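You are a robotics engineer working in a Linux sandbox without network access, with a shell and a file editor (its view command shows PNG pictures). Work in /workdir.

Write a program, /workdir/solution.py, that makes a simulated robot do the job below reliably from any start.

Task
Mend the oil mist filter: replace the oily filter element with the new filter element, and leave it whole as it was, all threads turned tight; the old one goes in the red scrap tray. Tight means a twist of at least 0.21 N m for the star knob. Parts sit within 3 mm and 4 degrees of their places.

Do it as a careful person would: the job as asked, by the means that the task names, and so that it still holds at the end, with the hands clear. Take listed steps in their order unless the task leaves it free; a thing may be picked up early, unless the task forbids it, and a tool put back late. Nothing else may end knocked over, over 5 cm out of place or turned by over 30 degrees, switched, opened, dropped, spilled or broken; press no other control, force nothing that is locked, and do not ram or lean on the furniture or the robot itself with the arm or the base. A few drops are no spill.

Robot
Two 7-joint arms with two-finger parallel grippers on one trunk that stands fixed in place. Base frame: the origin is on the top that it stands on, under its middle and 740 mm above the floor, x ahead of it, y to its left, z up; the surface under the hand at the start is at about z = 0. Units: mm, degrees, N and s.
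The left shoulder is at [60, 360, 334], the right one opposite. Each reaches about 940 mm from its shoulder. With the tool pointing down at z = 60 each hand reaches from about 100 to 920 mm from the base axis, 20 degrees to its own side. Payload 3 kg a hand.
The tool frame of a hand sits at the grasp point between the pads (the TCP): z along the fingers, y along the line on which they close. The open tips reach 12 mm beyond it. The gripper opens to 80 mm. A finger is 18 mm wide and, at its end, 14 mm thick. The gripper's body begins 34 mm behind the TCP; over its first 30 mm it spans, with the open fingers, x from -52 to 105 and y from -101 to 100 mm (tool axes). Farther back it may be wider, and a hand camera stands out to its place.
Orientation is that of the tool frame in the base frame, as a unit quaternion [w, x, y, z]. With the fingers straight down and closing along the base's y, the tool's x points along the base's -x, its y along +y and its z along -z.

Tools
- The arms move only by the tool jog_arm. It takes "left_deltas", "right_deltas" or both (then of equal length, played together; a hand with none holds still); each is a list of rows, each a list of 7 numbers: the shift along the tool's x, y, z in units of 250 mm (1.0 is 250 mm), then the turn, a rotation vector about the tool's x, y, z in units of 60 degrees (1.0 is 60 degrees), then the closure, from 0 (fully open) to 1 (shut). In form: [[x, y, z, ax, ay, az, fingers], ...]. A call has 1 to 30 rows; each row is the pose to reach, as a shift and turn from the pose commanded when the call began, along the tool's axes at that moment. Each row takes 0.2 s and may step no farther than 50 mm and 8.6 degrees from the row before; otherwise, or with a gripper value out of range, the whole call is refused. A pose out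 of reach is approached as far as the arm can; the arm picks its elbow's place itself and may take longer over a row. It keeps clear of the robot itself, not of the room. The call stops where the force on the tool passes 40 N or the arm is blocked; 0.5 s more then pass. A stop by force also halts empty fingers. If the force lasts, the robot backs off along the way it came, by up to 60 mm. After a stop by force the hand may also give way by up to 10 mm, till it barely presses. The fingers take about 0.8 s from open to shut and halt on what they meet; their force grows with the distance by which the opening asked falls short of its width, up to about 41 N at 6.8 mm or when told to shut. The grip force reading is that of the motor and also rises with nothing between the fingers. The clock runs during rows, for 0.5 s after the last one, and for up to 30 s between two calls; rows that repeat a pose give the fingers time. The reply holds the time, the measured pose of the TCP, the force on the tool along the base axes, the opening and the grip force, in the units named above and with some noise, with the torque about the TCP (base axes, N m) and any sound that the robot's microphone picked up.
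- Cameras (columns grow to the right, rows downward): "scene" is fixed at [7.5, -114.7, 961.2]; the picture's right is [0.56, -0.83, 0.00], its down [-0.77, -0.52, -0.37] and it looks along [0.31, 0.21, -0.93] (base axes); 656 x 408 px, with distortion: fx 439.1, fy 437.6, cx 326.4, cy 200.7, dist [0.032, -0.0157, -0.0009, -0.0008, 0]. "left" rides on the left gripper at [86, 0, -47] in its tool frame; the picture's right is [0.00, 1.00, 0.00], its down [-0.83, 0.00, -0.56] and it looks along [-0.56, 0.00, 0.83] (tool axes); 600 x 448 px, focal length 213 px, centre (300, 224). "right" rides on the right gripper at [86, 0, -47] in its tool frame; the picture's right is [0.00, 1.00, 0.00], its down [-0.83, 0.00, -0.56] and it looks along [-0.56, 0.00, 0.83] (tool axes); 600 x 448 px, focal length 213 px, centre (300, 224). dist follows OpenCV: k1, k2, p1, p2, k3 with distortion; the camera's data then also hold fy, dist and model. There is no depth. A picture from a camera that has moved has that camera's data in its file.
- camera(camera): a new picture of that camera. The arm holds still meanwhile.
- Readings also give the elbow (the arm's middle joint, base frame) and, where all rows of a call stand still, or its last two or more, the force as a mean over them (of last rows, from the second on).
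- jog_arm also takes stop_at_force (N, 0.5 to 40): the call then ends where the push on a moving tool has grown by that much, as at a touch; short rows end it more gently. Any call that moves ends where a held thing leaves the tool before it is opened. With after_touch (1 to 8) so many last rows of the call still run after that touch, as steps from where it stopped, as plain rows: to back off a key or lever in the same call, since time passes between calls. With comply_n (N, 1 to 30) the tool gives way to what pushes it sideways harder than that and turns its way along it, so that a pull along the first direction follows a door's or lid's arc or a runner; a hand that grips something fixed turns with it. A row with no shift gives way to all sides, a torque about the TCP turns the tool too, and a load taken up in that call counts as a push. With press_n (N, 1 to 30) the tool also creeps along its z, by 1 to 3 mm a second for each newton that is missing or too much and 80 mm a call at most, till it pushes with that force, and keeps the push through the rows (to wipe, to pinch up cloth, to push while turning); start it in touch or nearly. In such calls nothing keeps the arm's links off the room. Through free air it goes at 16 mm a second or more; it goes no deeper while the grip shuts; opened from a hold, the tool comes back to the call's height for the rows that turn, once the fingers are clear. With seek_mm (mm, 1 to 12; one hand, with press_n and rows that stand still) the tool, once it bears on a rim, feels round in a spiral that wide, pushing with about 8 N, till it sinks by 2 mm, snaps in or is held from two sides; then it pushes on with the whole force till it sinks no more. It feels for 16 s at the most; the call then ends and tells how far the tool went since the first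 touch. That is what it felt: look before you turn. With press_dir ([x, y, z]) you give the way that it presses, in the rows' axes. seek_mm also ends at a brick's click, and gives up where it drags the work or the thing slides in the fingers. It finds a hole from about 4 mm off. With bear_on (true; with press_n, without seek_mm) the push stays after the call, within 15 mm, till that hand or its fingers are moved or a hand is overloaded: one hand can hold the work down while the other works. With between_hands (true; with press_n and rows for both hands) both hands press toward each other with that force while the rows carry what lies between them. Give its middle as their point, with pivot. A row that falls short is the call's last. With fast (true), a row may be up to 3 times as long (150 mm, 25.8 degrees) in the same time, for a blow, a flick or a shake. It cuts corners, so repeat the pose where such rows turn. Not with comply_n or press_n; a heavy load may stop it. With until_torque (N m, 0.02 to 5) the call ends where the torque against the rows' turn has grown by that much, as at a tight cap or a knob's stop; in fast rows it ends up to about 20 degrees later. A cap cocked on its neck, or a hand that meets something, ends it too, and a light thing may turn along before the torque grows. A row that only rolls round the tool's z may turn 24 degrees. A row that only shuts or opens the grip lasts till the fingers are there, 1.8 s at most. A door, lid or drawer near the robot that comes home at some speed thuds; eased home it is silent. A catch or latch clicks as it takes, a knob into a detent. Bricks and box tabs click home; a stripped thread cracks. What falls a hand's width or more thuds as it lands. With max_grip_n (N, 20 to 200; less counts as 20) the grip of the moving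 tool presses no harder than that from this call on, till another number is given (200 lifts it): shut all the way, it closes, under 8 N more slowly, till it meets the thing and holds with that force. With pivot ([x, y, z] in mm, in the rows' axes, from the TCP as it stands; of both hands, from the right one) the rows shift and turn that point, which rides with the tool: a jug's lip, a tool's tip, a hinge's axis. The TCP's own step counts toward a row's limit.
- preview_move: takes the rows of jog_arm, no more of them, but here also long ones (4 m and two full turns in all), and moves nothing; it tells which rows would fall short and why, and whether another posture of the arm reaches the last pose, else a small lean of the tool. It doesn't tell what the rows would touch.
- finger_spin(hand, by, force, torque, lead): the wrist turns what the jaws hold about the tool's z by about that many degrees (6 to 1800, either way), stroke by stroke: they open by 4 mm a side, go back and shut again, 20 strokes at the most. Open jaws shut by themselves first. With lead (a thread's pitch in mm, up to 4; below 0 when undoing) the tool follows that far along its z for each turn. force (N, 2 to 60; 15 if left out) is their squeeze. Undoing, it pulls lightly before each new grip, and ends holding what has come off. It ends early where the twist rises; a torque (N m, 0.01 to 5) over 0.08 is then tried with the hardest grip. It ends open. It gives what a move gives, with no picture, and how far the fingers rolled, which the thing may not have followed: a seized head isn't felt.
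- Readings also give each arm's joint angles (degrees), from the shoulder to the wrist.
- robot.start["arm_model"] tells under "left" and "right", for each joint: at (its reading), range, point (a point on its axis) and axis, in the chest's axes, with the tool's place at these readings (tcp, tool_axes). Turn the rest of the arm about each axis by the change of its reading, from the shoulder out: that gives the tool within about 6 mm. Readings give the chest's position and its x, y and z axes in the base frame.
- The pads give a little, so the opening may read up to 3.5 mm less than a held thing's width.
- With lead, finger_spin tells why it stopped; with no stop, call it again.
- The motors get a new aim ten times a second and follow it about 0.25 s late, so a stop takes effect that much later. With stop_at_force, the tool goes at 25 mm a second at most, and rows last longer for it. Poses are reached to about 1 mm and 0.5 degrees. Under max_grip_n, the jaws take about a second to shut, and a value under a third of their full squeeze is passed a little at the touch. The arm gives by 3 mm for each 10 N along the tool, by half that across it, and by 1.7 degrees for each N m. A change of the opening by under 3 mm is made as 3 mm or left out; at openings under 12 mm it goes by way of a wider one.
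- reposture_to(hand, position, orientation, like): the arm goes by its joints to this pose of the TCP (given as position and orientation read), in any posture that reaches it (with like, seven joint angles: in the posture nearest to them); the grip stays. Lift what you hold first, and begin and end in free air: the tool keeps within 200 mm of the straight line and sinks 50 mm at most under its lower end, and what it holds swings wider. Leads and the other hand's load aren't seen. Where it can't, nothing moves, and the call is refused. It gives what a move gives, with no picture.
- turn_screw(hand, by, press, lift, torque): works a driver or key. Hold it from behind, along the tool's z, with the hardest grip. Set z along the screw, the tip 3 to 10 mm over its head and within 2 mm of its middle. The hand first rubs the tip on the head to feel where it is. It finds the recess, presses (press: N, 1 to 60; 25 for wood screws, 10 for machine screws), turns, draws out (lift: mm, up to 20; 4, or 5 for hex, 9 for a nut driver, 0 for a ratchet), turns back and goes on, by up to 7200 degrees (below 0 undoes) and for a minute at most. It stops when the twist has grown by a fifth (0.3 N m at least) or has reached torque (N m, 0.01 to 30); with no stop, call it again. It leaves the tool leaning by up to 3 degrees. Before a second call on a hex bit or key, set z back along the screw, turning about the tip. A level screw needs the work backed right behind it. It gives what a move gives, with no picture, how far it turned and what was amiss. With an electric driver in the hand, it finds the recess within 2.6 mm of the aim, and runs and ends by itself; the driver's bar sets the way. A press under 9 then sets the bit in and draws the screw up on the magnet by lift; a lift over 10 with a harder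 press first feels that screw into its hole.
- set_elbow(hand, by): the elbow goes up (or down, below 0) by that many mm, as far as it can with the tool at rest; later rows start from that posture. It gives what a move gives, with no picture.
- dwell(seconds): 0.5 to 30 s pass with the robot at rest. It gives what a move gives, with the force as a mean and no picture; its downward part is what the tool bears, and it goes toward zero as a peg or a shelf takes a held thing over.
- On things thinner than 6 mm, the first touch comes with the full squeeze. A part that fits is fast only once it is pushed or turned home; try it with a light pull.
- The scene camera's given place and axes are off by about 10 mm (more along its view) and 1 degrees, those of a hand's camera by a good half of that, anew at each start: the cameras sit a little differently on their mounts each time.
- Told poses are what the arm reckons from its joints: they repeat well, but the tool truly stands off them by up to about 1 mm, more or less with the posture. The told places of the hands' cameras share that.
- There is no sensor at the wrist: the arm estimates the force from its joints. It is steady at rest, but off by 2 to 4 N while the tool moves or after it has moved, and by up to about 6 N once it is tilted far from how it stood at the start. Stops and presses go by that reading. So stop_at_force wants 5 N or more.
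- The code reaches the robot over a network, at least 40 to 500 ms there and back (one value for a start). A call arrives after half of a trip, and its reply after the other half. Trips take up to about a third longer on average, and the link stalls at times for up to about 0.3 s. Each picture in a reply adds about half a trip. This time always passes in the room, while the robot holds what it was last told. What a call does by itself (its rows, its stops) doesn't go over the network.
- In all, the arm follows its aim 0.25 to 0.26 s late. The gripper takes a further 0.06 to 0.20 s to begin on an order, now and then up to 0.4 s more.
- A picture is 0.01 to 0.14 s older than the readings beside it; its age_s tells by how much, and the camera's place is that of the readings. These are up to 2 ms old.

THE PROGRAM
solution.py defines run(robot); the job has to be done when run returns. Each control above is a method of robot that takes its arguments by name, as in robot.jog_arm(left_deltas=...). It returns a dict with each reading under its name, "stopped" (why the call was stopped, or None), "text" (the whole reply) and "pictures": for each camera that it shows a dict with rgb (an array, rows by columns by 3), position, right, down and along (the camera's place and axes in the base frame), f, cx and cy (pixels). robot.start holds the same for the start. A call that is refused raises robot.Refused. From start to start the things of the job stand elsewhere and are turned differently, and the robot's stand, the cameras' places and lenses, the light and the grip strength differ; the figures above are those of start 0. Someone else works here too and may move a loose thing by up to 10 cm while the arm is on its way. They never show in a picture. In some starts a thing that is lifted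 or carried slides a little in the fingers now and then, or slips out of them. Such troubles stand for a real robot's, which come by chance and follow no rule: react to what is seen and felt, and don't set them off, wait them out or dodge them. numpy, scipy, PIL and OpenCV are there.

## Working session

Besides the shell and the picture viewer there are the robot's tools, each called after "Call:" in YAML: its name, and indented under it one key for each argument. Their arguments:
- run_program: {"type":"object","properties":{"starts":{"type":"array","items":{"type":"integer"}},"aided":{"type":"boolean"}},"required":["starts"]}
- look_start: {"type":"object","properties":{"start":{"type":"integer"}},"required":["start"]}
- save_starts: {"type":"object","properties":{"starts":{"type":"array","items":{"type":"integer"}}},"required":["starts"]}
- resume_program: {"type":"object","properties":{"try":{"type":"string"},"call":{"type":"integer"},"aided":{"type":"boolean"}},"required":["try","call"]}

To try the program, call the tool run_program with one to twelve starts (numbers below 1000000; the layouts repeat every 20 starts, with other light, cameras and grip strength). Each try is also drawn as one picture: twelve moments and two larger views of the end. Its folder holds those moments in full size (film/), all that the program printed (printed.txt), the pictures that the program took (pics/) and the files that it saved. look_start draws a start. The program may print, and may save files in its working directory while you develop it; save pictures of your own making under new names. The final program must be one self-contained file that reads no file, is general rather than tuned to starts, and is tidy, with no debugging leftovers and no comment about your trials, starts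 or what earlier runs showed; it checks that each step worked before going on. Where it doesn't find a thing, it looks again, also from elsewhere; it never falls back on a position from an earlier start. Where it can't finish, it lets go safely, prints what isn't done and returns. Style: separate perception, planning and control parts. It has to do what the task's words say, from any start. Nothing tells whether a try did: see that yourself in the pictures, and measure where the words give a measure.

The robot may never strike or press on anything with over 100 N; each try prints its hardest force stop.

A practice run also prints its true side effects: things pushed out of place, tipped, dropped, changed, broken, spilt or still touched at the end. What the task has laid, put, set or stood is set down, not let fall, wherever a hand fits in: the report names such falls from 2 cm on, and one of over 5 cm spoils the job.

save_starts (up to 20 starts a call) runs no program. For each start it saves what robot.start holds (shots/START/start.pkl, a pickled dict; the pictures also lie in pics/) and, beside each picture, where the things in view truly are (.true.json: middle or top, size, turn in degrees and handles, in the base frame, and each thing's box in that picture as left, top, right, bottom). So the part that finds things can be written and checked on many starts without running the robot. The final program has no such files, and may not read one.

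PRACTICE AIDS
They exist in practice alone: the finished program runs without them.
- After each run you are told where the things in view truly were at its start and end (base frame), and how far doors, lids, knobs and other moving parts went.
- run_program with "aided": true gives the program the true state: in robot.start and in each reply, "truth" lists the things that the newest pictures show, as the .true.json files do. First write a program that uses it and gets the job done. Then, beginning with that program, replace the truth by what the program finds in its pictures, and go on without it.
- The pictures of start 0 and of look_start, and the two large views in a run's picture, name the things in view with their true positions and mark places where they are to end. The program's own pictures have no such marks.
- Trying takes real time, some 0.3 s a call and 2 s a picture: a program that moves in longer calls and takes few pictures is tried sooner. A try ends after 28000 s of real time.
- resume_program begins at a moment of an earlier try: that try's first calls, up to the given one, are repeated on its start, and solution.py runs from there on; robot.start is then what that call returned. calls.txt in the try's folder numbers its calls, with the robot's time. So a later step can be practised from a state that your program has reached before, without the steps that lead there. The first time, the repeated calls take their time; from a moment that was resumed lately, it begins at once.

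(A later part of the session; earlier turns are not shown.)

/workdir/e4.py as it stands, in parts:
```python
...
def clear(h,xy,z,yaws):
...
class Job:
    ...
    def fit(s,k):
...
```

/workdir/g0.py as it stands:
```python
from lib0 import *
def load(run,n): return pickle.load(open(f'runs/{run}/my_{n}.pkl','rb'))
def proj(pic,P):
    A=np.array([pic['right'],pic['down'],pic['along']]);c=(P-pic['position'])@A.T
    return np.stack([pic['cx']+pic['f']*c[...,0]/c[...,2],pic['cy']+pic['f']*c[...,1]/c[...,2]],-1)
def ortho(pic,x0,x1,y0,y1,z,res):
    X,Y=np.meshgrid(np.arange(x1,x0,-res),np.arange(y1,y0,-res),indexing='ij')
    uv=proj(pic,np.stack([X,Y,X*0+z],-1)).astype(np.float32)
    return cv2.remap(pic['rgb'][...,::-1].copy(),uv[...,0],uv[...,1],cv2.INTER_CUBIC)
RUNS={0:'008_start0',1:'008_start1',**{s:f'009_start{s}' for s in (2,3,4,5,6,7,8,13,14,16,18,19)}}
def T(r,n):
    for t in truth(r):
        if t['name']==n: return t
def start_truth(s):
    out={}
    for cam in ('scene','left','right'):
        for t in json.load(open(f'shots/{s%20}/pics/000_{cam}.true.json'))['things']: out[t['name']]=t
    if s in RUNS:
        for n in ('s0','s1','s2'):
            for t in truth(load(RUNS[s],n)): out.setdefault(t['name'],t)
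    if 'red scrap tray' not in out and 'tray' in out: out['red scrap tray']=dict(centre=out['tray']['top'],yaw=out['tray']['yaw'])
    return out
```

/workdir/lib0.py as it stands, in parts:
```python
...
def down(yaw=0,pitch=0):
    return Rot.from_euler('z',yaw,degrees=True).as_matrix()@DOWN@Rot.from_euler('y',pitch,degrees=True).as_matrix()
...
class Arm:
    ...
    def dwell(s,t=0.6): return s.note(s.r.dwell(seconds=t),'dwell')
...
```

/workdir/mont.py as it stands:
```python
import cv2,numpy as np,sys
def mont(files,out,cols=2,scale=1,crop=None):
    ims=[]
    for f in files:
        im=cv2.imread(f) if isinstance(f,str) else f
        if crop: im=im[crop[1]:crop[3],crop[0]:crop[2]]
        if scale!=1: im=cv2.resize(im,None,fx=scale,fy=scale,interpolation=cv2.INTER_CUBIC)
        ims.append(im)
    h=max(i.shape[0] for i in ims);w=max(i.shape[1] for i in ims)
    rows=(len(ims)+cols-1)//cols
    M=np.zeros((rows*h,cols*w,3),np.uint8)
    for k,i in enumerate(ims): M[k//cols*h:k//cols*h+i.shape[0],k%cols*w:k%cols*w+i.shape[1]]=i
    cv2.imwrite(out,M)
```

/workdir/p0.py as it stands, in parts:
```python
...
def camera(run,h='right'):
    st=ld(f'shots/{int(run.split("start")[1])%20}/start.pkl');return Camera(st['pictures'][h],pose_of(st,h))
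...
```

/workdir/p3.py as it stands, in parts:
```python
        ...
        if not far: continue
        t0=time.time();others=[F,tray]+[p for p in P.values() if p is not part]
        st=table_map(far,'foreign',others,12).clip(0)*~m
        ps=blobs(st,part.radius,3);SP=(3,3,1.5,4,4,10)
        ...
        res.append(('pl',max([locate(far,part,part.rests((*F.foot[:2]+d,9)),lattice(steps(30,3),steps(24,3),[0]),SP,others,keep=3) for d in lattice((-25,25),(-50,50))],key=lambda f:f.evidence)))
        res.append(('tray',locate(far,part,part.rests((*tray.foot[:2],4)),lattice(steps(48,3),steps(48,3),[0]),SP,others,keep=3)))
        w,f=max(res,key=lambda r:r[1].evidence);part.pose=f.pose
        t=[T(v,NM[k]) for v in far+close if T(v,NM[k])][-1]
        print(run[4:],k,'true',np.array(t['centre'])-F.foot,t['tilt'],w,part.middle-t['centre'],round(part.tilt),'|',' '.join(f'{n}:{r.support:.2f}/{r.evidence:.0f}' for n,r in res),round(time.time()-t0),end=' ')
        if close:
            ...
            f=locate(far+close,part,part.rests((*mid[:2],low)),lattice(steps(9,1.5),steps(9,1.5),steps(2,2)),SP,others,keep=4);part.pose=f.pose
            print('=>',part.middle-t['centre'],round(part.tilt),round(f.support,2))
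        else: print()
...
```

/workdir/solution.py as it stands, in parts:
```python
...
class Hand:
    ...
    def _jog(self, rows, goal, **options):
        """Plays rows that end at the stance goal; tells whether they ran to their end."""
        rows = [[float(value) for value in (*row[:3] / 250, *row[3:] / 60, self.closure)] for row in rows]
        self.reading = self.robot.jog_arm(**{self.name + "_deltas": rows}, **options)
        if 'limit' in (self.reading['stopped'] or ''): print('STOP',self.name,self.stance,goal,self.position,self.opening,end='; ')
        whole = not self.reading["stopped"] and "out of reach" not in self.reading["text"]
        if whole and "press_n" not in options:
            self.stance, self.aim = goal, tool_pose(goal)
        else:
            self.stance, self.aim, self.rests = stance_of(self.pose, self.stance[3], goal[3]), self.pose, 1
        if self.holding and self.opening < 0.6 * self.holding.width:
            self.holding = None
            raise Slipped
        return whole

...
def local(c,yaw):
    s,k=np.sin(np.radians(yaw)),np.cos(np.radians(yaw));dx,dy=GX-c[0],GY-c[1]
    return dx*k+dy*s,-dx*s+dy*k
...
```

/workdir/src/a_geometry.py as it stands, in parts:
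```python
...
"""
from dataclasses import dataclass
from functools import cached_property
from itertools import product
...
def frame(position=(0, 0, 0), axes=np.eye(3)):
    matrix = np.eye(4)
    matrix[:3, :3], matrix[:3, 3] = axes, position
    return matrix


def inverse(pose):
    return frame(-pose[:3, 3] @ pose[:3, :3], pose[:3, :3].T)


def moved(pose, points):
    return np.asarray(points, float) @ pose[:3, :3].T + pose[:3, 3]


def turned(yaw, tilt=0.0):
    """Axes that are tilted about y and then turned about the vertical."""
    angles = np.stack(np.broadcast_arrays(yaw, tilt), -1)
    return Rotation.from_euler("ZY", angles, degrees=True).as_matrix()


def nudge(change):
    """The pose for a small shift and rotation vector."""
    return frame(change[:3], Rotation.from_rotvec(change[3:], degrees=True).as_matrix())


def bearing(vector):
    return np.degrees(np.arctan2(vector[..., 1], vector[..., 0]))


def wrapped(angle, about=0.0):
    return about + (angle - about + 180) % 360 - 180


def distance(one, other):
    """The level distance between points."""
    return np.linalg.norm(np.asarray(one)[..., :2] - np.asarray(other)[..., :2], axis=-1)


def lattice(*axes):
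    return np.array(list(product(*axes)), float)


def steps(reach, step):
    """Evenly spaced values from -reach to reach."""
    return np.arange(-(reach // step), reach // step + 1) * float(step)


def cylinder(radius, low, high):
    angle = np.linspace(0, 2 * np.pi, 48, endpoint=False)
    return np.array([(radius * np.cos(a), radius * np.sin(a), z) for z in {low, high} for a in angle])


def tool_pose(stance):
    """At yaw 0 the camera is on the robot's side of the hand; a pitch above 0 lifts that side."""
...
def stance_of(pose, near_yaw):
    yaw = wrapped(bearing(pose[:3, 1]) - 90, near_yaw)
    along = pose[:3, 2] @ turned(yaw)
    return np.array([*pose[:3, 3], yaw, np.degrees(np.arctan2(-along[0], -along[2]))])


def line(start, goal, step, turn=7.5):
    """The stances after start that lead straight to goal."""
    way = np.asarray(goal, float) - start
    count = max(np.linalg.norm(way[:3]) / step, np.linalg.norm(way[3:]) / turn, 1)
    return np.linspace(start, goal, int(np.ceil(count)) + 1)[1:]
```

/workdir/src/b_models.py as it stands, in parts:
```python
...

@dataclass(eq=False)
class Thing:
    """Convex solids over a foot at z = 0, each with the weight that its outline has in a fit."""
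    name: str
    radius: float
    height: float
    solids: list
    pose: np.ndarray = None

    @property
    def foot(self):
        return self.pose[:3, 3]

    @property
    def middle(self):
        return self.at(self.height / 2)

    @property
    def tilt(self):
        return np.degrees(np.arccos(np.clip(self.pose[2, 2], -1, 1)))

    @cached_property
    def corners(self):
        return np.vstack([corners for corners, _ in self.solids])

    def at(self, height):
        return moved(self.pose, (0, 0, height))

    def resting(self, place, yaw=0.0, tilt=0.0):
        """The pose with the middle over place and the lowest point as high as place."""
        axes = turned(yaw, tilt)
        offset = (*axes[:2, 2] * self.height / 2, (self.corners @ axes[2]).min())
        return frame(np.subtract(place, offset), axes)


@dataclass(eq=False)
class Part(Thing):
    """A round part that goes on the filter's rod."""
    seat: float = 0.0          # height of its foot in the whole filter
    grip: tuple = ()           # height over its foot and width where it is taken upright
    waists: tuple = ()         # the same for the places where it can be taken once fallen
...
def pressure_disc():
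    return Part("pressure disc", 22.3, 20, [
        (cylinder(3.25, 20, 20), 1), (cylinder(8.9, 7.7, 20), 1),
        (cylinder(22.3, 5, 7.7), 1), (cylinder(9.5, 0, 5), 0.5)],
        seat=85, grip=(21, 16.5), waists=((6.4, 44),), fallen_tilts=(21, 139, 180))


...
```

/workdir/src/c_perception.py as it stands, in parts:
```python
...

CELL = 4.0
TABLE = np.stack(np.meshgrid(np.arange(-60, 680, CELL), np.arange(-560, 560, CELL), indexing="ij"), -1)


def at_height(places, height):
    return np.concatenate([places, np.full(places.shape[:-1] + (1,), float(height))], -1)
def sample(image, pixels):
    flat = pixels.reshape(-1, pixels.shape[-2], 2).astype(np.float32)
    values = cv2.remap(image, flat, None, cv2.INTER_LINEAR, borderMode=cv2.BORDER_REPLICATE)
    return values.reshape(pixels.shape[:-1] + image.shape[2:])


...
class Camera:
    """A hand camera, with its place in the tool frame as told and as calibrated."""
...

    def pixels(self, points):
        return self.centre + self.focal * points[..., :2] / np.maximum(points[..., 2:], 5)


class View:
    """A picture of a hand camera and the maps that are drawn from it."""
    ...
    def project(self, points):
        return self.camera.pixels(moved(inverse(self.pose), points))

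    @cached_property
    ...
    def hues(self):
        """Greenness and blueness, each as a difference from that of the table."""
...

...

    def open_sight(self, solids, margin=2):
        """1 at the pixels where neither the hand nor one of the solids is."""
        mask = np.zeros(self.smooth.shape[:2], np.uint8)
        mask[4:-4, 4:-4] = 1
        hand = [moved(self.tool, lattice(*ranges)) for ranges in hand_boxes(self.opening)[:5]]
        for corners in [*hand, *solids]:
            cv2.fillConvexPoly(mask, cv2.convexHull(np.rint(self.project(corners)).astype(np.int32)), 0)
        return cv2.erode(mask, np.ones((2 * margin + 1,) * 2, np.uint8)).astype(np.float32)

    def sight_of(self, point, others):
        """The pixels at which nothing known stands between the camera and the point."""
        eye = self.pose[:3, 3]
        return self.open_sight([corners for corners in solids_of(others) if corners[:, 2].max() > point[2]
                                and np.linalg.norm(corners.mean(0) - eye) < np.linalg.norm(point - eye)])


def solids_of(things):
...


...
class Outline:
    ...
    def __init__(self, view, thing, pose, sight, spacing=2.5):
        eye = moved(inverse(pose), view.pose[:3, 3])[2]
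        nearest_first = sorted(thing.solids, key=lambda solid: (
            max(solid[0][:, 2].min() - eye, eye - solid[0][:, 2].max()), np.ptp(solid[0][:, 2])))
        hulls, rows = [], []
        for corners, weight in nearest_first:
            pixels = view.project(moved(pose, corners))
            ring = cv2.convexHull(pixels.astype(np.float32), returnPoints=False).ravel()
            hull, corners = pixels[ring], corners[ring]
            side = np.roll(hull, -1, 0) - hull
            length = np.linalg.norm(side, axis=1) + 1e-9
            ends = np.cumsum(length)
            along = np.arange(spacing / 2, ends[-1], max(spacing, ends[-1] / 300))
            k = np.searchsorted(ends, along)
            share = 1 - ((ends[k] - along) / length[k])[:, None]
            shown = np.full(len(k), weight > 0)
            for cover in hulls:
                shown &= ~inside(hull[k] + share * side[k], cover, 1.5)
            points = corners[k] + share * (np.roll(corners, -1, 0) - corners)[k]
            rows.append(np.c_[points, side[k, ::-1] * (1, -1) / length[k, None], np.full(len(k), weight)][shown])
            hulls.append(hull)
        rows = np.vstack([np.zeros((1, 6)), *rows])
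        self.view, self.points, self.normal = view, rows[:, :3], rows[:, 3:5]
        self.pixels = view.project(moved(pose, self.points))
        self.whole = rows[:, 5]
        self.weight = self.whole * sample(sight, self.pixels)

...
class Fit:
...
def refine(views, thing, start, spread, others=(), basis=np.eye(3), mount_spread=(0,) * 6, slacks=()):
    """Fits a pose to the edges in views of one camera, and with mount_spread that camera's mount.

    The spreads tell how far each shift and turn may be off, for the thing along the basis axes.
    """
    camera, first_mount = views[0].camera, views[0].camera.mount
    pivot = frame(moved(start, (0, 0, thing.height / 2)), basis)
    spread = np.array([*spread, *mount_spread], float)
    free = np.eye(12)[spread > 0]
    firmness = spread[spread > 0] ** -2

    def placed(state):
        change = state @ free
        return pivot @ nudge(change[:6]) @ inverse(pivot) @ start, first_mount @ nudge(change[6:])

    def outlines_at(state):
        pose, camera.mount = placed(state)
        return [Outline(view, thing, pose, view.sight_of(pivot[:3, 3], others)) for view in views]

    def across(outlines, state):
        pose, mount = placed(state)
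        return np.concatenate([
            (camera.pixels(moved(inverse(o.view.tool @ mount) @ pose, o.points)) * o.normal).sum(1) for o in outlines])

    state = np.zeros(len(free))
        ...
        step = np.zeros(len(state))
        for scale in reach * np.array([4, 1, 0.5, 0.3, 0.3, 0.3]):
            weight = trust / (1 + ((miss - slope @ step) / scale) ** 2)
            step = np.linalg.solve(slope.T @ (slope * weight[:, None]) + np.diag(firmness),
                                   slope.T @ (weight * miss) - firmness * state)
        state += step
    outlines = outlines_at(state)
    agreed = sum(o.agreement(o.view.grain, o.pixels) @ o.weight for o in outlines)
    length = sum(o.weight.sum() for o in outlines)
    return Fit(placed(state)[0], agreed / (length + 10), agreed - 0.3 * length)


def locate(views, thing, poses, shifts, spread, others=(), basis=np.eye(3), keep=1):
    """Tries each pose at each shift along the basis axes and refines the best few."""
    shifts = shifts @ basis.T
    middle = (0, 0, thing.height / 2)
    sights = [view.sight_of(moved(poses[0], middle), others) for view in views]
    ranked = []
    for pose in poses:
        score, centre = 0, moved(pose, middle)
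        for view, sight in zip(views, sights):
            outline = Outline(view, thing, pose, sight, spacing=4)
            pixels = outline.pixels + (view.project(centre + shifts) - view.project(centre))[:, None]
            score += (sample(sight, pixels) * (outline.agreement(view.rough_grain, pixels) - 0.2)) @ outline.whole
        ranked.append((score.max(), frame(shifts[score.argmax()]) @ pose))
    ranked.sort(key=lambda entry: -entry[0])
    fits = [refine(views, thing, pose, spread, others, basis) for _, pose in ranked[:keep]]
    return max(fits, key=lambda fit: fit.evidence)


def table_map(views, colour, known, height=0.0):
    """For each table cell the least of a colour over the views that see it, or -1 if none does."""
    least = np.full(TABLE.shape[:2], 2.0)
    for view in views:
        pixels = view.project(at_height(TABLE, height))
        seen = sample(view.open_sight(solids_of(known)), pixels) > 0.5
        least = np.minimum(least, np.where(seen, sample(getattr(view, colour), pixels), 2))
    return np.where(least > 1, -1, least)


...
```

View /workdir/v/a.png

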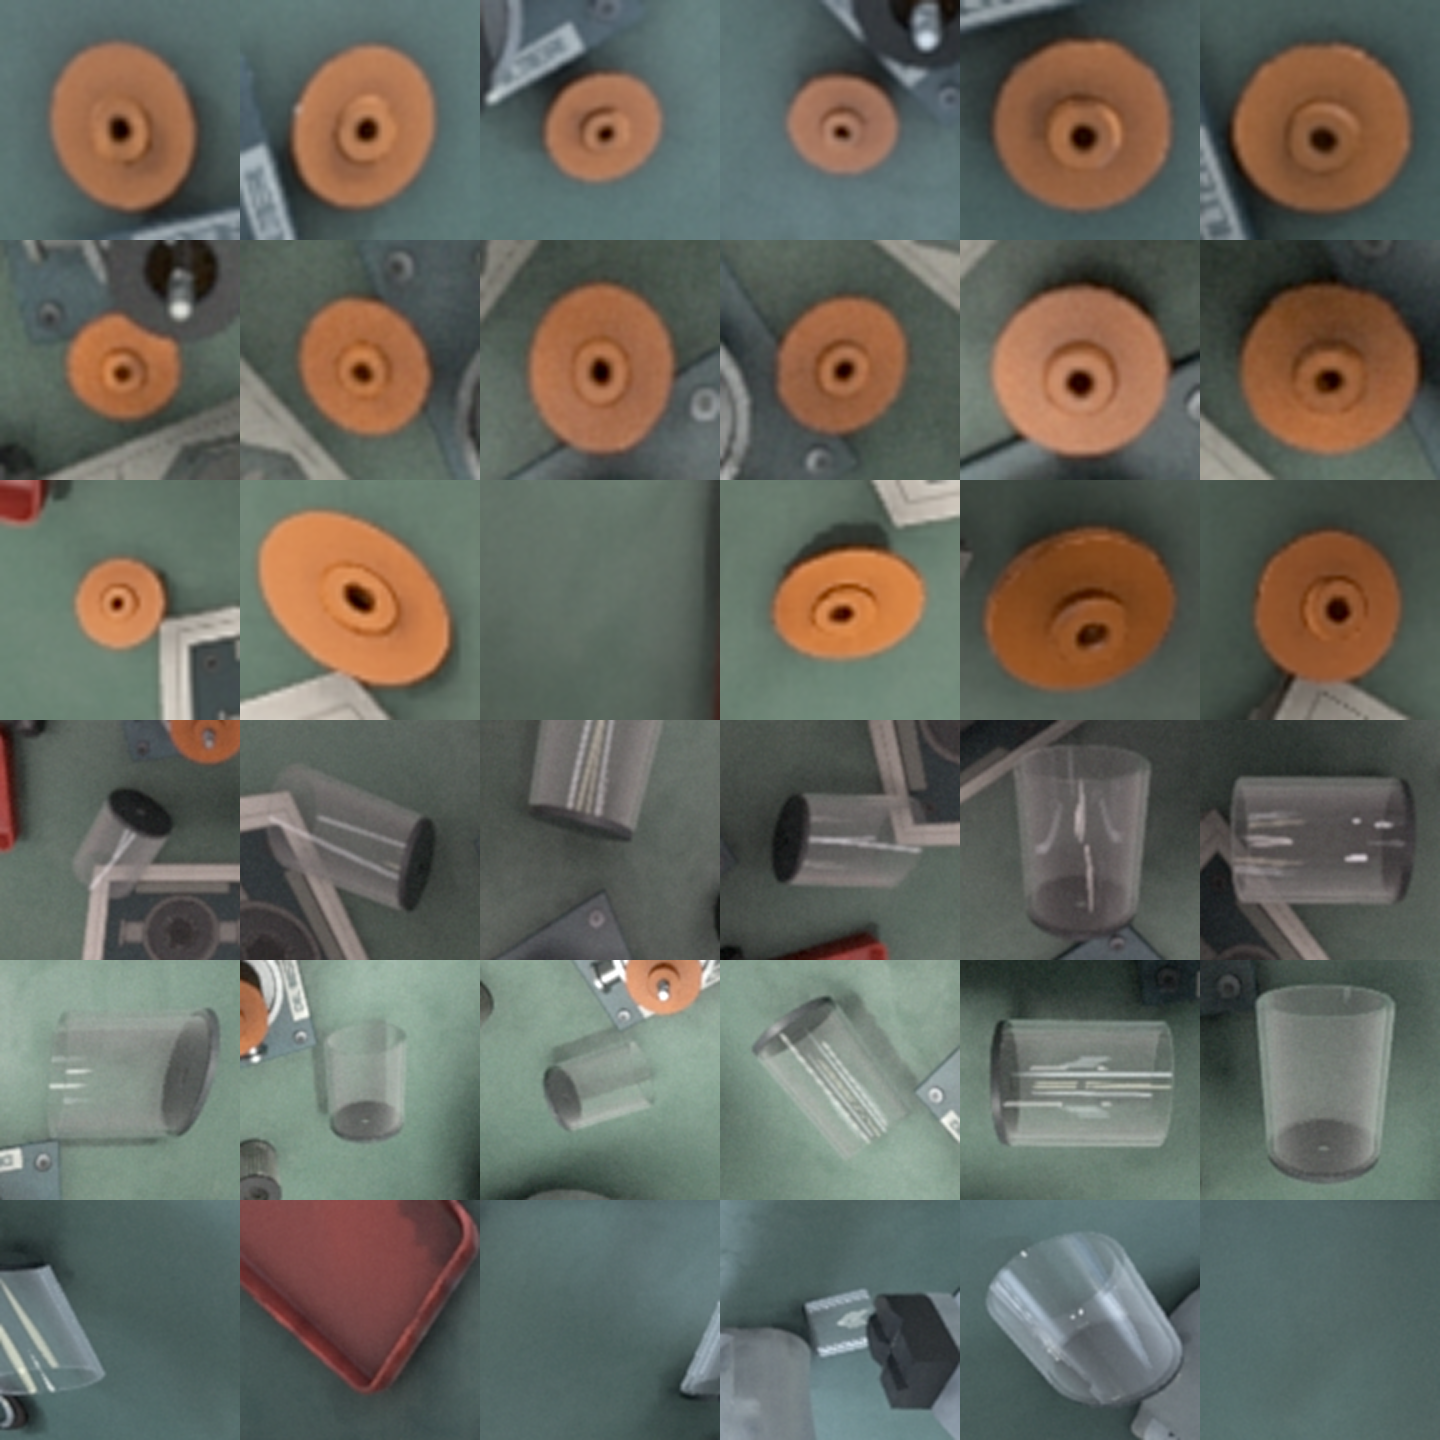

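```bash
cd /workdir && python - <<'E'
s=open('src/b_models.py').read()
s=s.replace('''        (cylinder(3.25, 20, 20), 1), (cylinder(8.9, 7.7, 20), 1),
        (cylinder(22.3, 5, 7.7), 1), (cylinder(9.5, 0, 5), 0.5)],
        seat=85, grip=(21, 16.5), waists=((6.4, 44),), fallen_tilts=(21, 139, 180))''','''        (cylinder(3.25, 20, 20), 1), (cylinder(3.25, 0, 0), 1), (cylinder(8.9, 7.7, 20), 1),
        (cylinder(22.3, 5, 7.7), 1), (cylinder(9.3, 0, 5), 1)],
        seat=85, grip=(21, 16.5), waists=((6.4, 44),), fallen_tilts=(21, 139, 180), orange=True)''')
s=s.replace('''    pose: np.ndarray = None
''','''    pose: np.ndarray = None
    orange: bool = False
''')
s=s.replace('''    """Convex solids over a foot at z = 0, each with the weight that its outline has in a fit."""''','''    """Convex solids over a foot at z = 0, each with the weight that its outline has in a fit.

    A solid of weight 0 only hides others, and one of a weight between 0 and 1 is clear.
    """''')
open('src/b_models.py','w').write(s)
s=open('src/c_perception.py').read()
s=s.replace('''            hulls.append(hull)
''','''            if weight in (0, 1):
                hulls.append(hull)
''')
s=s.replace('''    def open_sight(''','''    @cached_property
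    def stray(self):
        """Near 1 where a pixel shows neither the table nor the tray."""
        return self.foreign * (1 - self.red)

    @cached_property
    def orange(self):
        return np.clip((-self.hues[1] - 0.3) / 0.2, 0, 1) * (1 - self.red)

    def open_sight(''')
s=s.replace("< np.linalg.norm(point - eye)])","< np.linalg.norm(point - eye) + 20])")
s=s.replace('''    length = sum(o.weight.sum() for o in outlines)
''','''    length = sum(o.weight.sum() for o in outlines)
    if thing.orange:
        tinted = sum(sample(o.view.orange, o.pixels - 2 * o.normal) @ o.weight for o in outlines)
        agreed *= min(2 * tinted / (length + 1), 1)
''')
s=s.replace('''    ranked.sort(key=lambda entry: -entry[0])
    fits = [refine(views, thing, pose, spread, others, basis) for _, pose in ranked[:keep]]
    return max(fits, key=lambda fit: fit.evidence)
''','''    kept = []
    for _, pose in sorted(ranked, key=lambda entry: -entry[0]):
        if all(pose[:3, 2] @ other[:3, 2] < 0.95 for other in kept):
            kept.append(pose)
    return best_of(refine(views, thing, pose, spread, others, basis) for pose in kept[:keep])


def best_of(fits):
    return max(fits, key=lambda fit: fit.evidence, default=Fit(None, 0, 0))
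''')
open('src/c_perception.py','w').write(s)
s=open('p3.py').read()
s=s.replace("others=[F,tray]+[p","others=[F]+[p").replace("table_map(far,'foreign',others,12)","table_map(far,'stray',others,12)")
s=s.replace("        res.append(('tray'","        #res.append(('tray'").replace("keep=3","keep=5").replace("keep=4","keep=6")
s=s.replace("print('=>',part.middle-t['centre'],round(part.tilt),round(f.support,2))","""g=refine(far+close,part,part.pose@frame((0,0,part.height if k!='disc' else 12.7),turned(0,180)),SP,others)
            print('=>',part.middle-t['centre'],round(part.tilt),round(bearing(part.pose[:3,2])),t['yaw'],round(f.support,2),round(f.evidence),'flip',round(g.evidence))""")
s=s.replace("' '.join(f'{n}:{r.support:.2f}/{r.evidence:.0f}' for n,r in res)","' '.join(f'{n}:{r.support:.2f}/{r.evidence:.0f}' for n,r in sorted(res,key=lambda r:-r[1].evidence)[:2])")
open('p3.py','w').write(s)
E
(python p3.py 0 > /tmp/o0 2>&1 & python p3.py 1 > /tmp/o1 2>&1; wait); cat /tmp/o0 /tmp/o1
```

```text
start20 knob true [ 83.2 -22.2  13. ] 180 t [-0.3  0.9  1. ] 180 | t:0.62/61 pl:0.32/5 3 => [-0.1  0.8  0.7] 179 -10 90.0 0.61 98 flip 55
start20 dome true [156.2  54.8  43. ] 119 t [  3.    5.8 -12.3] 93 | t:0.33/13 pl:0.30/4 3 => [  2.1   5.1 -10.9] 91 -14 -87.0 0.32 13 flip -1
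start20 disc true [-78.8  66.8  10. ] 0 t [-0.  -0.1  1. ] 2 | t:0.87/156 t:0.00/-2 5 => [-0.1  0.1  0.5] 1 -86 -140.0 0.89 267 flip 225
start20 old true [-68.8 123.8  22. ] 90 t [-0.2  0.1  0.2] 90 | t:0.83/217 top:0.31/9 3 => [0.  0.3 0. ] 90 69 -21.0 0.83 357 flip 355
start20 new true [ 51.2 192.8  22. ] 90 t [ 0.1 -0.3  0.1] 90 | t:0.82/148 top:0.31/9 3 => [ 0.1 -0.2 -0. ] 90 95 -175.0 0.83 292 flip 292
start23 knob true [  1.8 -11.2 123. ] 0 top [ 0.7  0.4 -1.3] 1 | top:0.55/47 rod:0.33/8 3 => [ 0.8  0.  -0.9] 6 116 76.0 0.55 87 flip -35
start23 dome true [111.8 -92.2  29. ] 90 t [ 1.1  0.2 -0.3] 91 | t:0.71/137 pl:0.43/50 4 => [0.6 0.1 0.3] 90 139 49.0 0.68 222 flip 86
start23 disc true [ 58.8 104.8  10. ] 0 t [0.7 0.3 0.7] 2 | t:0.81/141 t:0.00/0 5 => [0.9 0.4 0.5] 1 -39 126.0 0.79 225 flip 203
start23 old true [365.8 778.8  22. ] 90 pl [-385.  -810.     8.9] 88 | pl:0.29/1 t:0.00/0 5 => [-382.6 -815.5    4.2] 90 -91 16.0 0.27 -2 flip 0
start23 new true [-223.2  211.8   28. ] 180 t [-0.   0.7 -1.3] 2 | t:0.78/139 pl:0.33/6 4 => [-0.6  0.8 -1.4] 1 -160 -137.0 0.77 265 flip 265
start27 knob true [  0.8  -0.3 128. ] 0 rod [-0.2 -0.1 -0.5] 1 | rod:0.59/56 top:0.58/54 3 => [-0.3 -0.2  0.2] 5 74 144.0 0.56 93 flip -75
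start31 knob true [ 12.   -5.6 123. ] 0 top [-0.4  0.5 -1.8] 1 | top:0.61/55 pl:0.33/5 3 => [-0.8  0.3 -0.5] 3 102 74.0 0.59 92 flip -21
start31 dome true [ 401.   972.4 -711. ] 90 pl [-412.9 -946.8  748.7] 89 | pl:0.35/15 t:0.28/1 4 => [-412.7 -947.   749. ] 89 -180 -1.0 0.29 -1 flip -17
start31 disc true [ 186.  -166.6   13. ] 139 t [ 2.  -0.4 -0.9] 139 | t:0.80/108 t:0.00/0 6 => [0.8 0.2 0.4] 138 -12 -83.0 0.79 187 flip 165
start31 old true [-136.   277.4   21. ] 90 t [-2.2  0.9 -0.5] 89 | t:0.78/124 pl:0.37/11 5 
start22 knob true [ -6.1 -10.3 123. ] 0 top [2.6 3.3 1.8] 51 | top:0.39/21 rod:0.34/10 4 => [ 0.4  0.5 -0.7] 2 15 73.0 0.41 37 flip -25
start22 dome true [-106.1 -375.3   29. ] 90 t [ 0.4  0.7 -0.2] 89 | t:0.68/48 rod:0.33/10 4 => [0.  0.6 0. ] 89 160 71.0 0.7 105 flip 46
start22 disc true [-79.1 -37.3  10. ] 180 t [0.9 0.7 1.5] 179 | t:0.78/129 pl:0.00/-3 5 => [0.9 0.6 1.7] 180 87 91.0 0.8 222 flip 192
start22 old true [-97.1 104.7  22. ] 90 t [-0.4  0.5  0.3] 90 | t:0.85/218 top:0.32/10 4 => [-0.4  0.6 -0.1] 90 -46 44.0 0.85 366 flip 366
start22 new true [ -98.1 -101.3   22. ] 90 t [-0.   0.1  0.1] 91 | t:0.81/203 top:0.32/10 3 => [-0.1  0.3  0.4] 91 -14 76.0 0.82 340 flip 340
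start24 knob true [-11.9  -1.1 123. ] 0 top [-0.   0.7 -0.5] 2 | top:0.56/49 rod:0.37/15 3 => [ 0.2  0.4 -0.9] 2 132 72.0 0.59 94 flip -28
start24 dome true [117.1  -0.1  38. ] 0 t [ 0.3  0.4 -0. ] 0 | t:0.85/214 t:0.43/13 4 => [ 0.6  0.3 -0.1] 0 -137 -5.0 0.87 365 flip 224
start24 disc true [-69.9  85.9  10. ] 180 t [ 0.4 -0.1  1.8] 178 | t:0.83/142 t:0.00/-5 6 => [0.5 0.1 1.1] 178 -27 172.0 0.85 241 flip 198
start24 old true [111.1 -97.1  28. ] 0 t [-0.1  0.4  0.2] 2 | t:0.87/192 t:0.37/9 5 => [ 0.2  0.  -0.2] 1 16 -11.0 0.87 332 flip 332
start24 new true [-137.9 -233.1   22. ] 90 t [-0.5  0.3  0.7] 91 | t:0.77/154 pl:0.36/13 4 => [-0.7  0.1  0. ] 90 19 109.0 0.74 215 flip 215
start29 knob true [ -3.4 -13.2 123. ] 0 top [-0.1  0.1 -1. ] 3 | top:0.56/49 t:0.43/7 4 => [-0.5 -0.  -1.1] 2 112 77.0 0.55 82 flip -33
start29 dome true [-74.4  74.8  42. ] 9 t [-1.4  0.6 -2.8] 8 | t:0.75/170 pl:0.30/4 4 => [-0.3  0.4 -1.3] 9 158 22.0 0.8 321 flip 155
start29 disc true [135.6 -83.2  10. ] 0 t [ 1.1 -0.3 -0.8] 1 | t:0.81/111 t:0.25/1 6 => [ 0.1 -0.   0.4] 2 -149 17.0 0.79 194 flip 166
start29 old true [ 50.6 156.8  22. ] 90 t [-0.7  1.2 -0.8] 90 | t:0.79/171 pl:0.34/9 5 => [-0.6  0.9 -1.1] 90 56 147.0 0.81 303 flip 302
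start29 new true [ 14.6 124.8  22. ] 90 t [-0.5  1.3 -0.4] 90 | t:0.85/163 pl:0.31/5 5 => [-0.5  1.  -1.1] 90 150 -121.0 0.84 270 flip 269
start35 knob true [100.9 -98.6  14. ] 57 t [-0.5  0.8 -0.6] 58 | t:0.66/58 t:0.45/7 3 => [-0.7  0.6 -1.1] 57 38 158.0 0.62 84 flip -14
start35 dome true [-75.1 101.4  29. ] 90 t [-1.8  0.2  0.3] 89 | t:0.70/156 t:0.33/6 3 => [-1.6  0.3  0.3] 89 83 -8.0 0.74 283 flip 95
start35 disc true [ 62.9 -33.6  10. ] 180 t [-1.   1.1  0.7] 177 | t:0.81/139 pl:0.73/117 6 => [-1.1  1.   0.6] 179 11 -111.0 0.82 230 flip 181
start35 old true [-96.1 -73.6  22. ] 90 t [-0.5 -0.3 -0.2] 90 | t:0.83/221 pl:0.34/10 4 => [-0.5 -0.1  0. ] 90 163 73.0 0.81 345 flip 344
start35 new true [-197.1  -88.6   28. ] 180 t [104.3  61.   -6.1] 92 | t:0.82/179 t:0.78/102 4 => [104.7  61.3  -6.3] 90 1 -20.0 0.81 281 flip 280
```

```bash
cd /workdir
python - <<'E'
import pickle
st=pickle.load(open('shots/0/start.pkl','rb'))
print(st.keys())
print(st['arm_model']['right'])
print({k:v for k,v in st.items() if k.startswith('chest')})
for s in (1,7,13):
    t=pickle.load(open(f'shots/{s}/start.pkl','rb'));print(t['arm_model']['left'] if s==1 else '',t['left_position'],t['right_position'],t['pictures']['left']['f'],t['pictures']['right']['f'])
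E
tail -30 runs/013_start7/printed.txt; tail -12 runs/013_start7/calls.txt | cut -c1-250
```

```text
dict_keys(['stopped', 'text', 'time_s', 'left_position', 'left_orientation', 'left_ft_force', 'left_moment', 'left_width', 'left_finger_force', 'left_joint angles', 'left_elbow', 'right_position', 'right_orientation', 'right_ft_force', 'right_moment', 'right_width', 'right_finger_force', 'right_joint angles', 'right_elbow', 'chest position', 'chest axes', 'pictures', 'arm_model'])
{'at': [17.91, -17.84, 9.24, 130.99, 3.08, 66.67, 25.5], 'range': [[-164.0, 164.0], [-99.0, 99.0], [-164.0, 164.0], [6.0, 174.0], [-164.0, 164.0], [-33.0, 179.0], [-209.0, 119.0]], 'point': [[60.0, -360.0, 0.0], [60.0, -360.0, 0.0], [-32.1, -389.8, 300.8], [37.6, -353.3, 325.8], [383.4, -183.5, 249.3], [383.4, -183.5, 249.3], [462.8, -145.6, 142.3]], 'axis': [[0.0, 0.0, 1.0], [-0.3075, 0.9516, 0.0], [-0.2915, -0.0942, 0.9519], [-0.449, 0.8922, -0.0492], [0.8288, 0.3952, -0.3962], [-0.4304, 0.9026, 0.0001], [-0.0001, 0.0, -1.0]], 'slides': [False, False, False, False, False, False, False], 'tcp': [462.8, -145.6, 42.3], 'tool_axes': [[-1.0, 0.0001, 0.0001], [0.0001, 1.0, 0.0], [-0.0001, 0.0, -1.0]]}
{'chest position': [0.0, 0.0, 334.1], 'chest axes': [[1.0, 0.0, 0.0], [0.0, 1.0, 0.0], [0.0, 0.0, 1.0]]}
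{'at': [29.62, 11.61, 5.03, 96.48, -1.06, 71.96, 34.85], 'range': [[-164.0, 164.0], [-99.0, 99.0], [-164.0, 164.0], [6.0, 174.0], [-164.0, 164.0], [-33.0, 179.0], [-209.0, 119.0]], 'point': [[60.0, 360.0, 0.0], [60.0, 360.0, 0.0], [115.3, 328.6, 309.6], [181.7, 282.5, 293.0], [503.1, 60.4, 252.5], [503.1, 60.4, 252.5], [575.2, 10.0, 145.5]], 'axis': [[0.0, 0.0, -1.0], [0.4943, 0.8693, 0.0], [-0.1749, 0.0995, -0.9795], [0.567, 0.8235, -0.0176], [-0.78, 0.5437, 0.3097], [0.5718, 0.8204, 0.0], [0.0001, 0.0, 1.0]], 'slides': [False, False, False, False, False, False, False], 'tcp': [575.2, 10.0, 45.5], 'tool_axes': [[-1.0, 0.0005, 0.0001], [0.0005, 1.0, 0.0], [-0.0001, 0.0, -1.0]]} [575.1, 9.9, 379.6] [464.5, -363.8, 365.7] 213.2 213.2
 [519.1, 319.4, 373.9] [564.1, -139.0, 327.0] 213.2 213.2
 [600.4, 352.3, 400.3] [584.4, -182.0, 387.2] 213.2 213.2
strokes 10; knob spot [310. 230.] 0.0 38 92; dome spot [410. 260.] 30.0 40 60; disc spot [160. 130.] 45.0 22 78; TIGHT new 1.956172705376819
new seat 0.3; [34.0, 90.0]; disc seat -0.7; [85.0, 105.0]; dome seat 0.3; [34.0, 110.0]; knob seat 6.6; tight 9 128.2; [109.0, 135.0]
262 408.0 s jog_arm
263 409.5 s jog_arm
264 412.8 s jog_arm
265 414.3 s jog_arm
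266 417.5 s jog_arm
267 418.8 s jog_arm
268 421.9 s jog_arm
269 423.4 s jog_arm
270 424.6 s jog_arm
271 426.3 s jog_arm
272 428.0 s jog_arm
273 428.2 s camera
```

```bash
cd /workdir && python - <<'E'
s=open('src/b_models.py').read()
s=s[:s.index('@dataclass(eq=False)\nclass Part')]+'''@dataclass(eq=False)
class Part(Thing):
    """A round part that goes on the filter's rod."""
    seat: float = 0.0    # height of its foot in the whole filter
    grip: tuple = ()     # height over its foot and width where it is taken upright
    waists: tuple = ()   # the heights at which it is widest, for other grasps
    squeeze: float = 200.0

    @property
    def opening(self):
        return min(2 * self.radius + 24, FULL_OPENING)

    def rests(self, place):
        """Poses with the axis in all directions at a place."""
        return [self.resting(place, yaw, tilt) for tilt in range(0, 181, 15)
                for yaw in np.linspace(0, 360, max(round(24 * np.sin(np.radians(tilt))), 1), endpoint=False)]


def filter_base():
    return Thing("filter", 55, 39, [
        (cylinder(3, 39, ROD_TOP), 0), (cylinder(35, 9, 39), 0), (lattice((-13, 13), (-57, 57), (10, 33)), 0),
        (lattice((-48.5, -36.7), (-44.4, 44.4), (9,)), 1), (lattice((-49, 49), (-69, 69), (0, PLATE_TOP)), 1)])


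def whole_filter():
    return Thing("filter", 55, 135, [
        (cylinder(17.5, 121, 135), 0), (cylinder(8, 110, 121), 0),
        (cylinder(28.8, 106, 110), 1), (cylinder(28.5, 39, 106), 0), *filter_base().solids[1:]])


def scrap_tray():
    rounded = [cylinder(8, 0, 28) + (x, y, 0) for x, y in lattice((-57, 57), (-47, 47))]
    return Thing("scrap tray", 55, 28, [(np.vstack(rounded), 1)])


def star_knob():
    head = np.vstack([cylinder(15.7, 13, 23.7), cylinder(14, 26, 26)])
    return Part("star knob", 16.5, 26, [(head, 1), (cylinder(7.4, 0, 13), 1)],
                seat=109, grip=(19, 31.5), waists=(19,))


def filter_dome():
    lid = [(cylinder(3.5, 76, 76), 1), (cylinder(28.8, 72.2, 76), 1)]
    return Part("dome", 29.3, 76, [*lid, (cylinder(29.3, 0, 72.2), 0.6)],
                seat=34, grip=(66, 57.5), waists=(62, 38, 14), squeeze=20)


def pressure_disc():
    bore = [(cylinder(3.25, 20, 20), 1), (cylinder(3.25, 0, 0), 1)]
    body = [(cylinder(8.9, 7.7, 20), 1), (cylinder(22.3, 5, 7.7), 1), (cylinder(9.3, 0, 5), 1)]
    return Part("pressure disc", 22.3, 20, bore + body, orange=True, seat=85, grip=(22, 16.5), waists=(6.4,))


def filter_element(name):
    bore = [(cylinder(10.5, 56, 56), 1), (cylinder(10.5, 0, 0), 1)]
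    body = [(cylinder(22, 52.4, 56), 1), (cylinder(21.6, 3.6, 52.4), 1), (cylinder(22, 0, 3.6), 1)]
    return Part(name, 22, 56, bore + body, reversible=True, seat=34, grip=(55, 43), waists=(44, 28, 12))


def hand_boxes(opening):
    """The hand as ranges along the tool's axes: both fingers, then body, camera and wrist."""
    half = opening / 2
    fingers = [((-10, 10), (side * half, side * (half + width)), heights)
               for side in (-1, 1) for width, heights in ((15, (-12, 12)), (27, (-PALM, -12)))]
    return fingers + [((-35, 35), (-101, 101), (-45, -PALM)), ((-52, 35), (-101, 101), (-100, -45)),
                      ((35, 105), (-30, 30), (-80, -50)), ((-60, 60), (-60, 60), (-220, -100))]


class Scene:
    """What is known of the things of the job; a pose is None till its thing has been found."""

    def __init__(self):
        self.base, self.tray = filter_base(), scrap_tray()
        self.knob, self.dome, self.disc = star_knob(), filter_dome(), pressure_disc()
        self.old, self.new = filter_element("oily element"), filter_element("new element")
        self.parts = [self.knob, self.dome, self.disc, self.old, self.new]
        self.surroundings = np.zeros(TABLE.shape[:2])

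    @property
    def axis(self):
        return self.base.foot[:2]

    def besides(self, *excluded):
        return [thing for thing in (self.base, self.tray, *self.parts)
                if thing not in excluded and thing.pose is not None]

    def seat_of(self, part):
        return frame((*self.axis, part.seat))

    def on_rod(self, part):
        return distance(part.foot, self.axis) < 5 and part.tilt < UPRIGHT and part.foot[2] > part.seat - 5

    def seated(self, part):
        return self.on_rod(part) and part.foot[2] < part.seat + 4 and part.tilt < 4

    def in_tray(self, part):
        x, y, z = moved(inverse(self.tray.pose), part.middle)
        return abs(x) < 55 and abs(y) < 45 and z < 38

    def on_table(self, part):
        return part.tilt < UPRIGHT and part.foot[2] < 3 and not self.in_tray(part)
'''
s=s.replace('''@dataclass(eq=False)
class Thing:''','''FULL_OPENING = 80.0
PALM = 34.0           # from the grasp point back to the gripper's body
PLATE_TOP = 9.0
TRAY_FLOOR = 4.0
ROD_TOP = 120.5
THREAD_START = 115.6  # height of the knob's foot where its thread begins to take
THREAD_PITCH = 1.0
UPRIGHT = 10.0        # the most tilt at which a part counts as standing

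CELL = 4.0
TABLE = np.stack(np.meshgrid(np.arange(-60, 680, CELL), np.arange(-560, 560, CELL), indexing="ij"), -1)


@dataclass(eq=False)
class Thing:''')
s=s.replace("    orange: bool = False\n","    orange: bool = False\n    reversible: bool = False\n")
open('src/b_models.py','w').write(s)

s=open('src/c_perception.py').read()
s=s.replace('''CELL = 4.0
TABLE = np.stack(np.meshgrid(np.arange(-60, 680, CELL), np.arange(-560, 560, CELL), indexing="ij"), -1)


def at_height''','''FOUND = 0.5      # support of a fit that leaves no doubt
PRESENT = 0.32   # support that confirms a thing at the place where it is expected


def at_height''')
s=s.replace('''    """Fits a pose to the edges in views of one camera, and with mount_spread that camera's mount.
''','''    """Fits a pose to the edges in the views, and with mount_spread their camera's mount too.
''')
s=s.replace('''        change = state @ free
        return pivot @ nudge(change[:6]) @ inverse(pivot) @ start, first_mount @ nudge(change[6:])

    def outlines_at(state):
        pose, camera.mount = placed(state)
''','''        change = state @ free
        camera.mount = first_mount @ nudge(change[6:])
        return pivot @ nudge(change[:6]) @ inverse(pivot) @ start

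    def outlines_at(state):
        pose = placed(state)
''')
s=s.replace('''        pose, mount = placed(state)
        return np.concatenate([
            (camera.pixels(moved(inverse(o.view.tool @ mount) @ pose, o.points)) * o.normal).sum(1) for o in outlines])
''','''        pose = placed(state)
        return np.concatenate([(o.view.project(moved(pose, o.points)) * o.normal).sum(1) for o in outlines])
''')
s=s.replace("return Fit(placed(state)[0],","return Fit(placed(state),")
s=s.replace('''
    def pixels(self, points):
        return self.centre + self.focal * points[..., :2] / np.maximum(points[..., 2:], 5)
''','')
s=s.replace('''        return self.camera.pixels(moved(inverse(self.pose), points))
''','''        local = moved(inverse(self.pose), points)
        return self.camera.centre + self.camera.focal * local[..., :2] / np.maximum(local[..., 2:], 5)
''')
s=s[:s.index('def table_map')]+'''def table_maps(views, colour, known, heights):
    """For each table cell at each height the least of a colour in the views that see it, else -1."""
    points = np.stack([at_height(TABLE, height) for height in heights])
    least = np.full(points.shape[:-1], 2.0)
    for view in views:
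        shown = np.where(view.open_sight(solids_of(known)) > 0, getattr(view, colour), 2)
        least = np.minimum(least, sample(shown.astype(np.float32), view.project(points)))
    return np.where(least > 1, -1, least)


def blobs(views, colour, known, radius, count, free=True):
    """The places where a patch of a colour and of about that radius stands out most."""
    marks = table_maps(views, colour, known, [12])[0].clip(0) * free
    core, halo = (ndimage.gaussian_filter(marks, share * radius / CELL) for share in (0.6, 1.5))
    score = core - 1.3 * halo
    peaks = (score == ndimage.maximum_filter(score, int(2 * radius / CELL))) & (score > 0.04)
    return at_height(TABLE[peaks][np.argsort(-score[peaks])][:count], 0)


def level_shifts(reach, step):
    return lattice(steps(reach, step), steps(reach, step), [0])


def find_filter(views):
    """Finds the whole filter with a camera that is not yet calibrated, so at a free height."""
    model = whole_filter()
    return best_of(locate(views, model, [model.resting(place, yaw) for yaw in range(0, 360, 10)],
                          lattice(steps(24, 3), steps(24, 3), steps(16, 8)), (5, 5, 5, 0, 0, 5))
                   for place in blobs(views, "stray", [], model.radius, 4))


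def calibrate(views, pose):
    """Fits the mount of the views' camera and the pose of the whole filter together."""
    return refine(views, whole_filter(), frame((*pose[:2, 3], 0), pose[:3, :3]), (10, 10, 0, 0, 0, 5),
                  mount_spread=(6, 6, 8, 1, 1, 1), slacks=(20, 6))


def find_tray(views, scene):
    tray, others = scene.tray, scene.besides(scene.tray)
    return best_of(locate(views, tray, [tray.resting(place, yaw) for yaw in range(0, 180, 6)],
                          level_shifts(27, 3), (5, 5, 0, 0, 0, 5), others)
                   for place in blobs(views, "red", [], tray.radius, 2))


def find_standing(views, scene, part):
    others = scene.besides(part)
    return best_of(locate(views, part, [frame(place)], level_shifts(24, 3), (5, 5, 0, 0, 0, 0), others)
                   for place in blobs(views, "stray", others, part.radius, 10))


def find_anyhow(views, scene, part, places=None):
    """Looks for a part in any pose: where something stray lies, on the filter and on its plate."""
    others, spread, fits = scene.besides(part, scene.tray), (3, 3, 1.5, 4, 4, 10), []
    if places is None:
        stack = [other for other in others if other is scene.base or scene.on_rod(other)]
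        places = [*blobs(views, "stray", others, part.radius, 3, scene.surroundings == 0),
                  (*scene.axis, max(other.at(other.height)[2] for other in stack)),
                  *moved(scene.base.pose, lattice((-25, 25), (-45, 45), [PLATE_TOP]))]
        fits.append(locate(views, part, [scene.seat_of(part)], lattice(steps(4, 2), steps(4, 2), range(0, 22, 2)),
                           spread, others))
    fits += [locate(views, part, part.rests(place), level_shifts(27, 3), spread, others, keep=8) for place in places]
    fit = best_of(fits)
    if part.reversible and fit.pose is not None and fit.pose[2, 2] < 0:
        fit.pose = fit.pose @ frame((0, 0, part.height), turned(0, 180))
    return fit


def track(views, scene, thing):
    """Measures the place of a thing that should rest about where it is believed to be."""
    spread = (3, 3, 0, 0, 0, 3 if thing is scene.tray else 0)
    return locate(views, thing, [thing.pose], level_shifts(12, 1.5), spread, scene.besides(thing, scene.tray))


def track_on_rod(views, scene, part):
    return locate(views, part, [scene.seat_of(part)], lattice([0], [0], np.arange(-3, 24, 1.5)), (0.7, 0.7, 3, 0, 0, 0))


def track_in_hand(view, part, in_hand):
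    """Measures how far a held part has slid along the fingers."""
    return locate([view], part, [view.tool @ in_hand], lattice([0], [0], range(-3, 17)), (0.3, 0.3, 3, 0, 0.5, 0),
                  basis=view.tool[:3, :3])


def carve_surroundings(views, scene):
    """Heights of all that is not part of the job: space is free where a view sees the table through it."""
    heights = np.arange(0, 290, 10.0)
    maps = table_maps(views, "foreign", scene.besides(), heights)
    taken = ndimage.binary_opening(ndimage.binary_fill_holes(ndimage.binary_closing(maps[0] > 0.5, iterations=2)))
    tops = (((maps > 0.3) | (maps < 0)) * heights[:, None, None]).max(0) + 10
    return taken * ndimage.grey_closing(tops, 5)
'''
open('src/c_perception.py','w').write(s)
E
cat > src/d_planning.py <<'E'


# ---------------------------------------------------------------------------------- planning

HOVER = 165.0               # height of the grasp point for looking down and for travel
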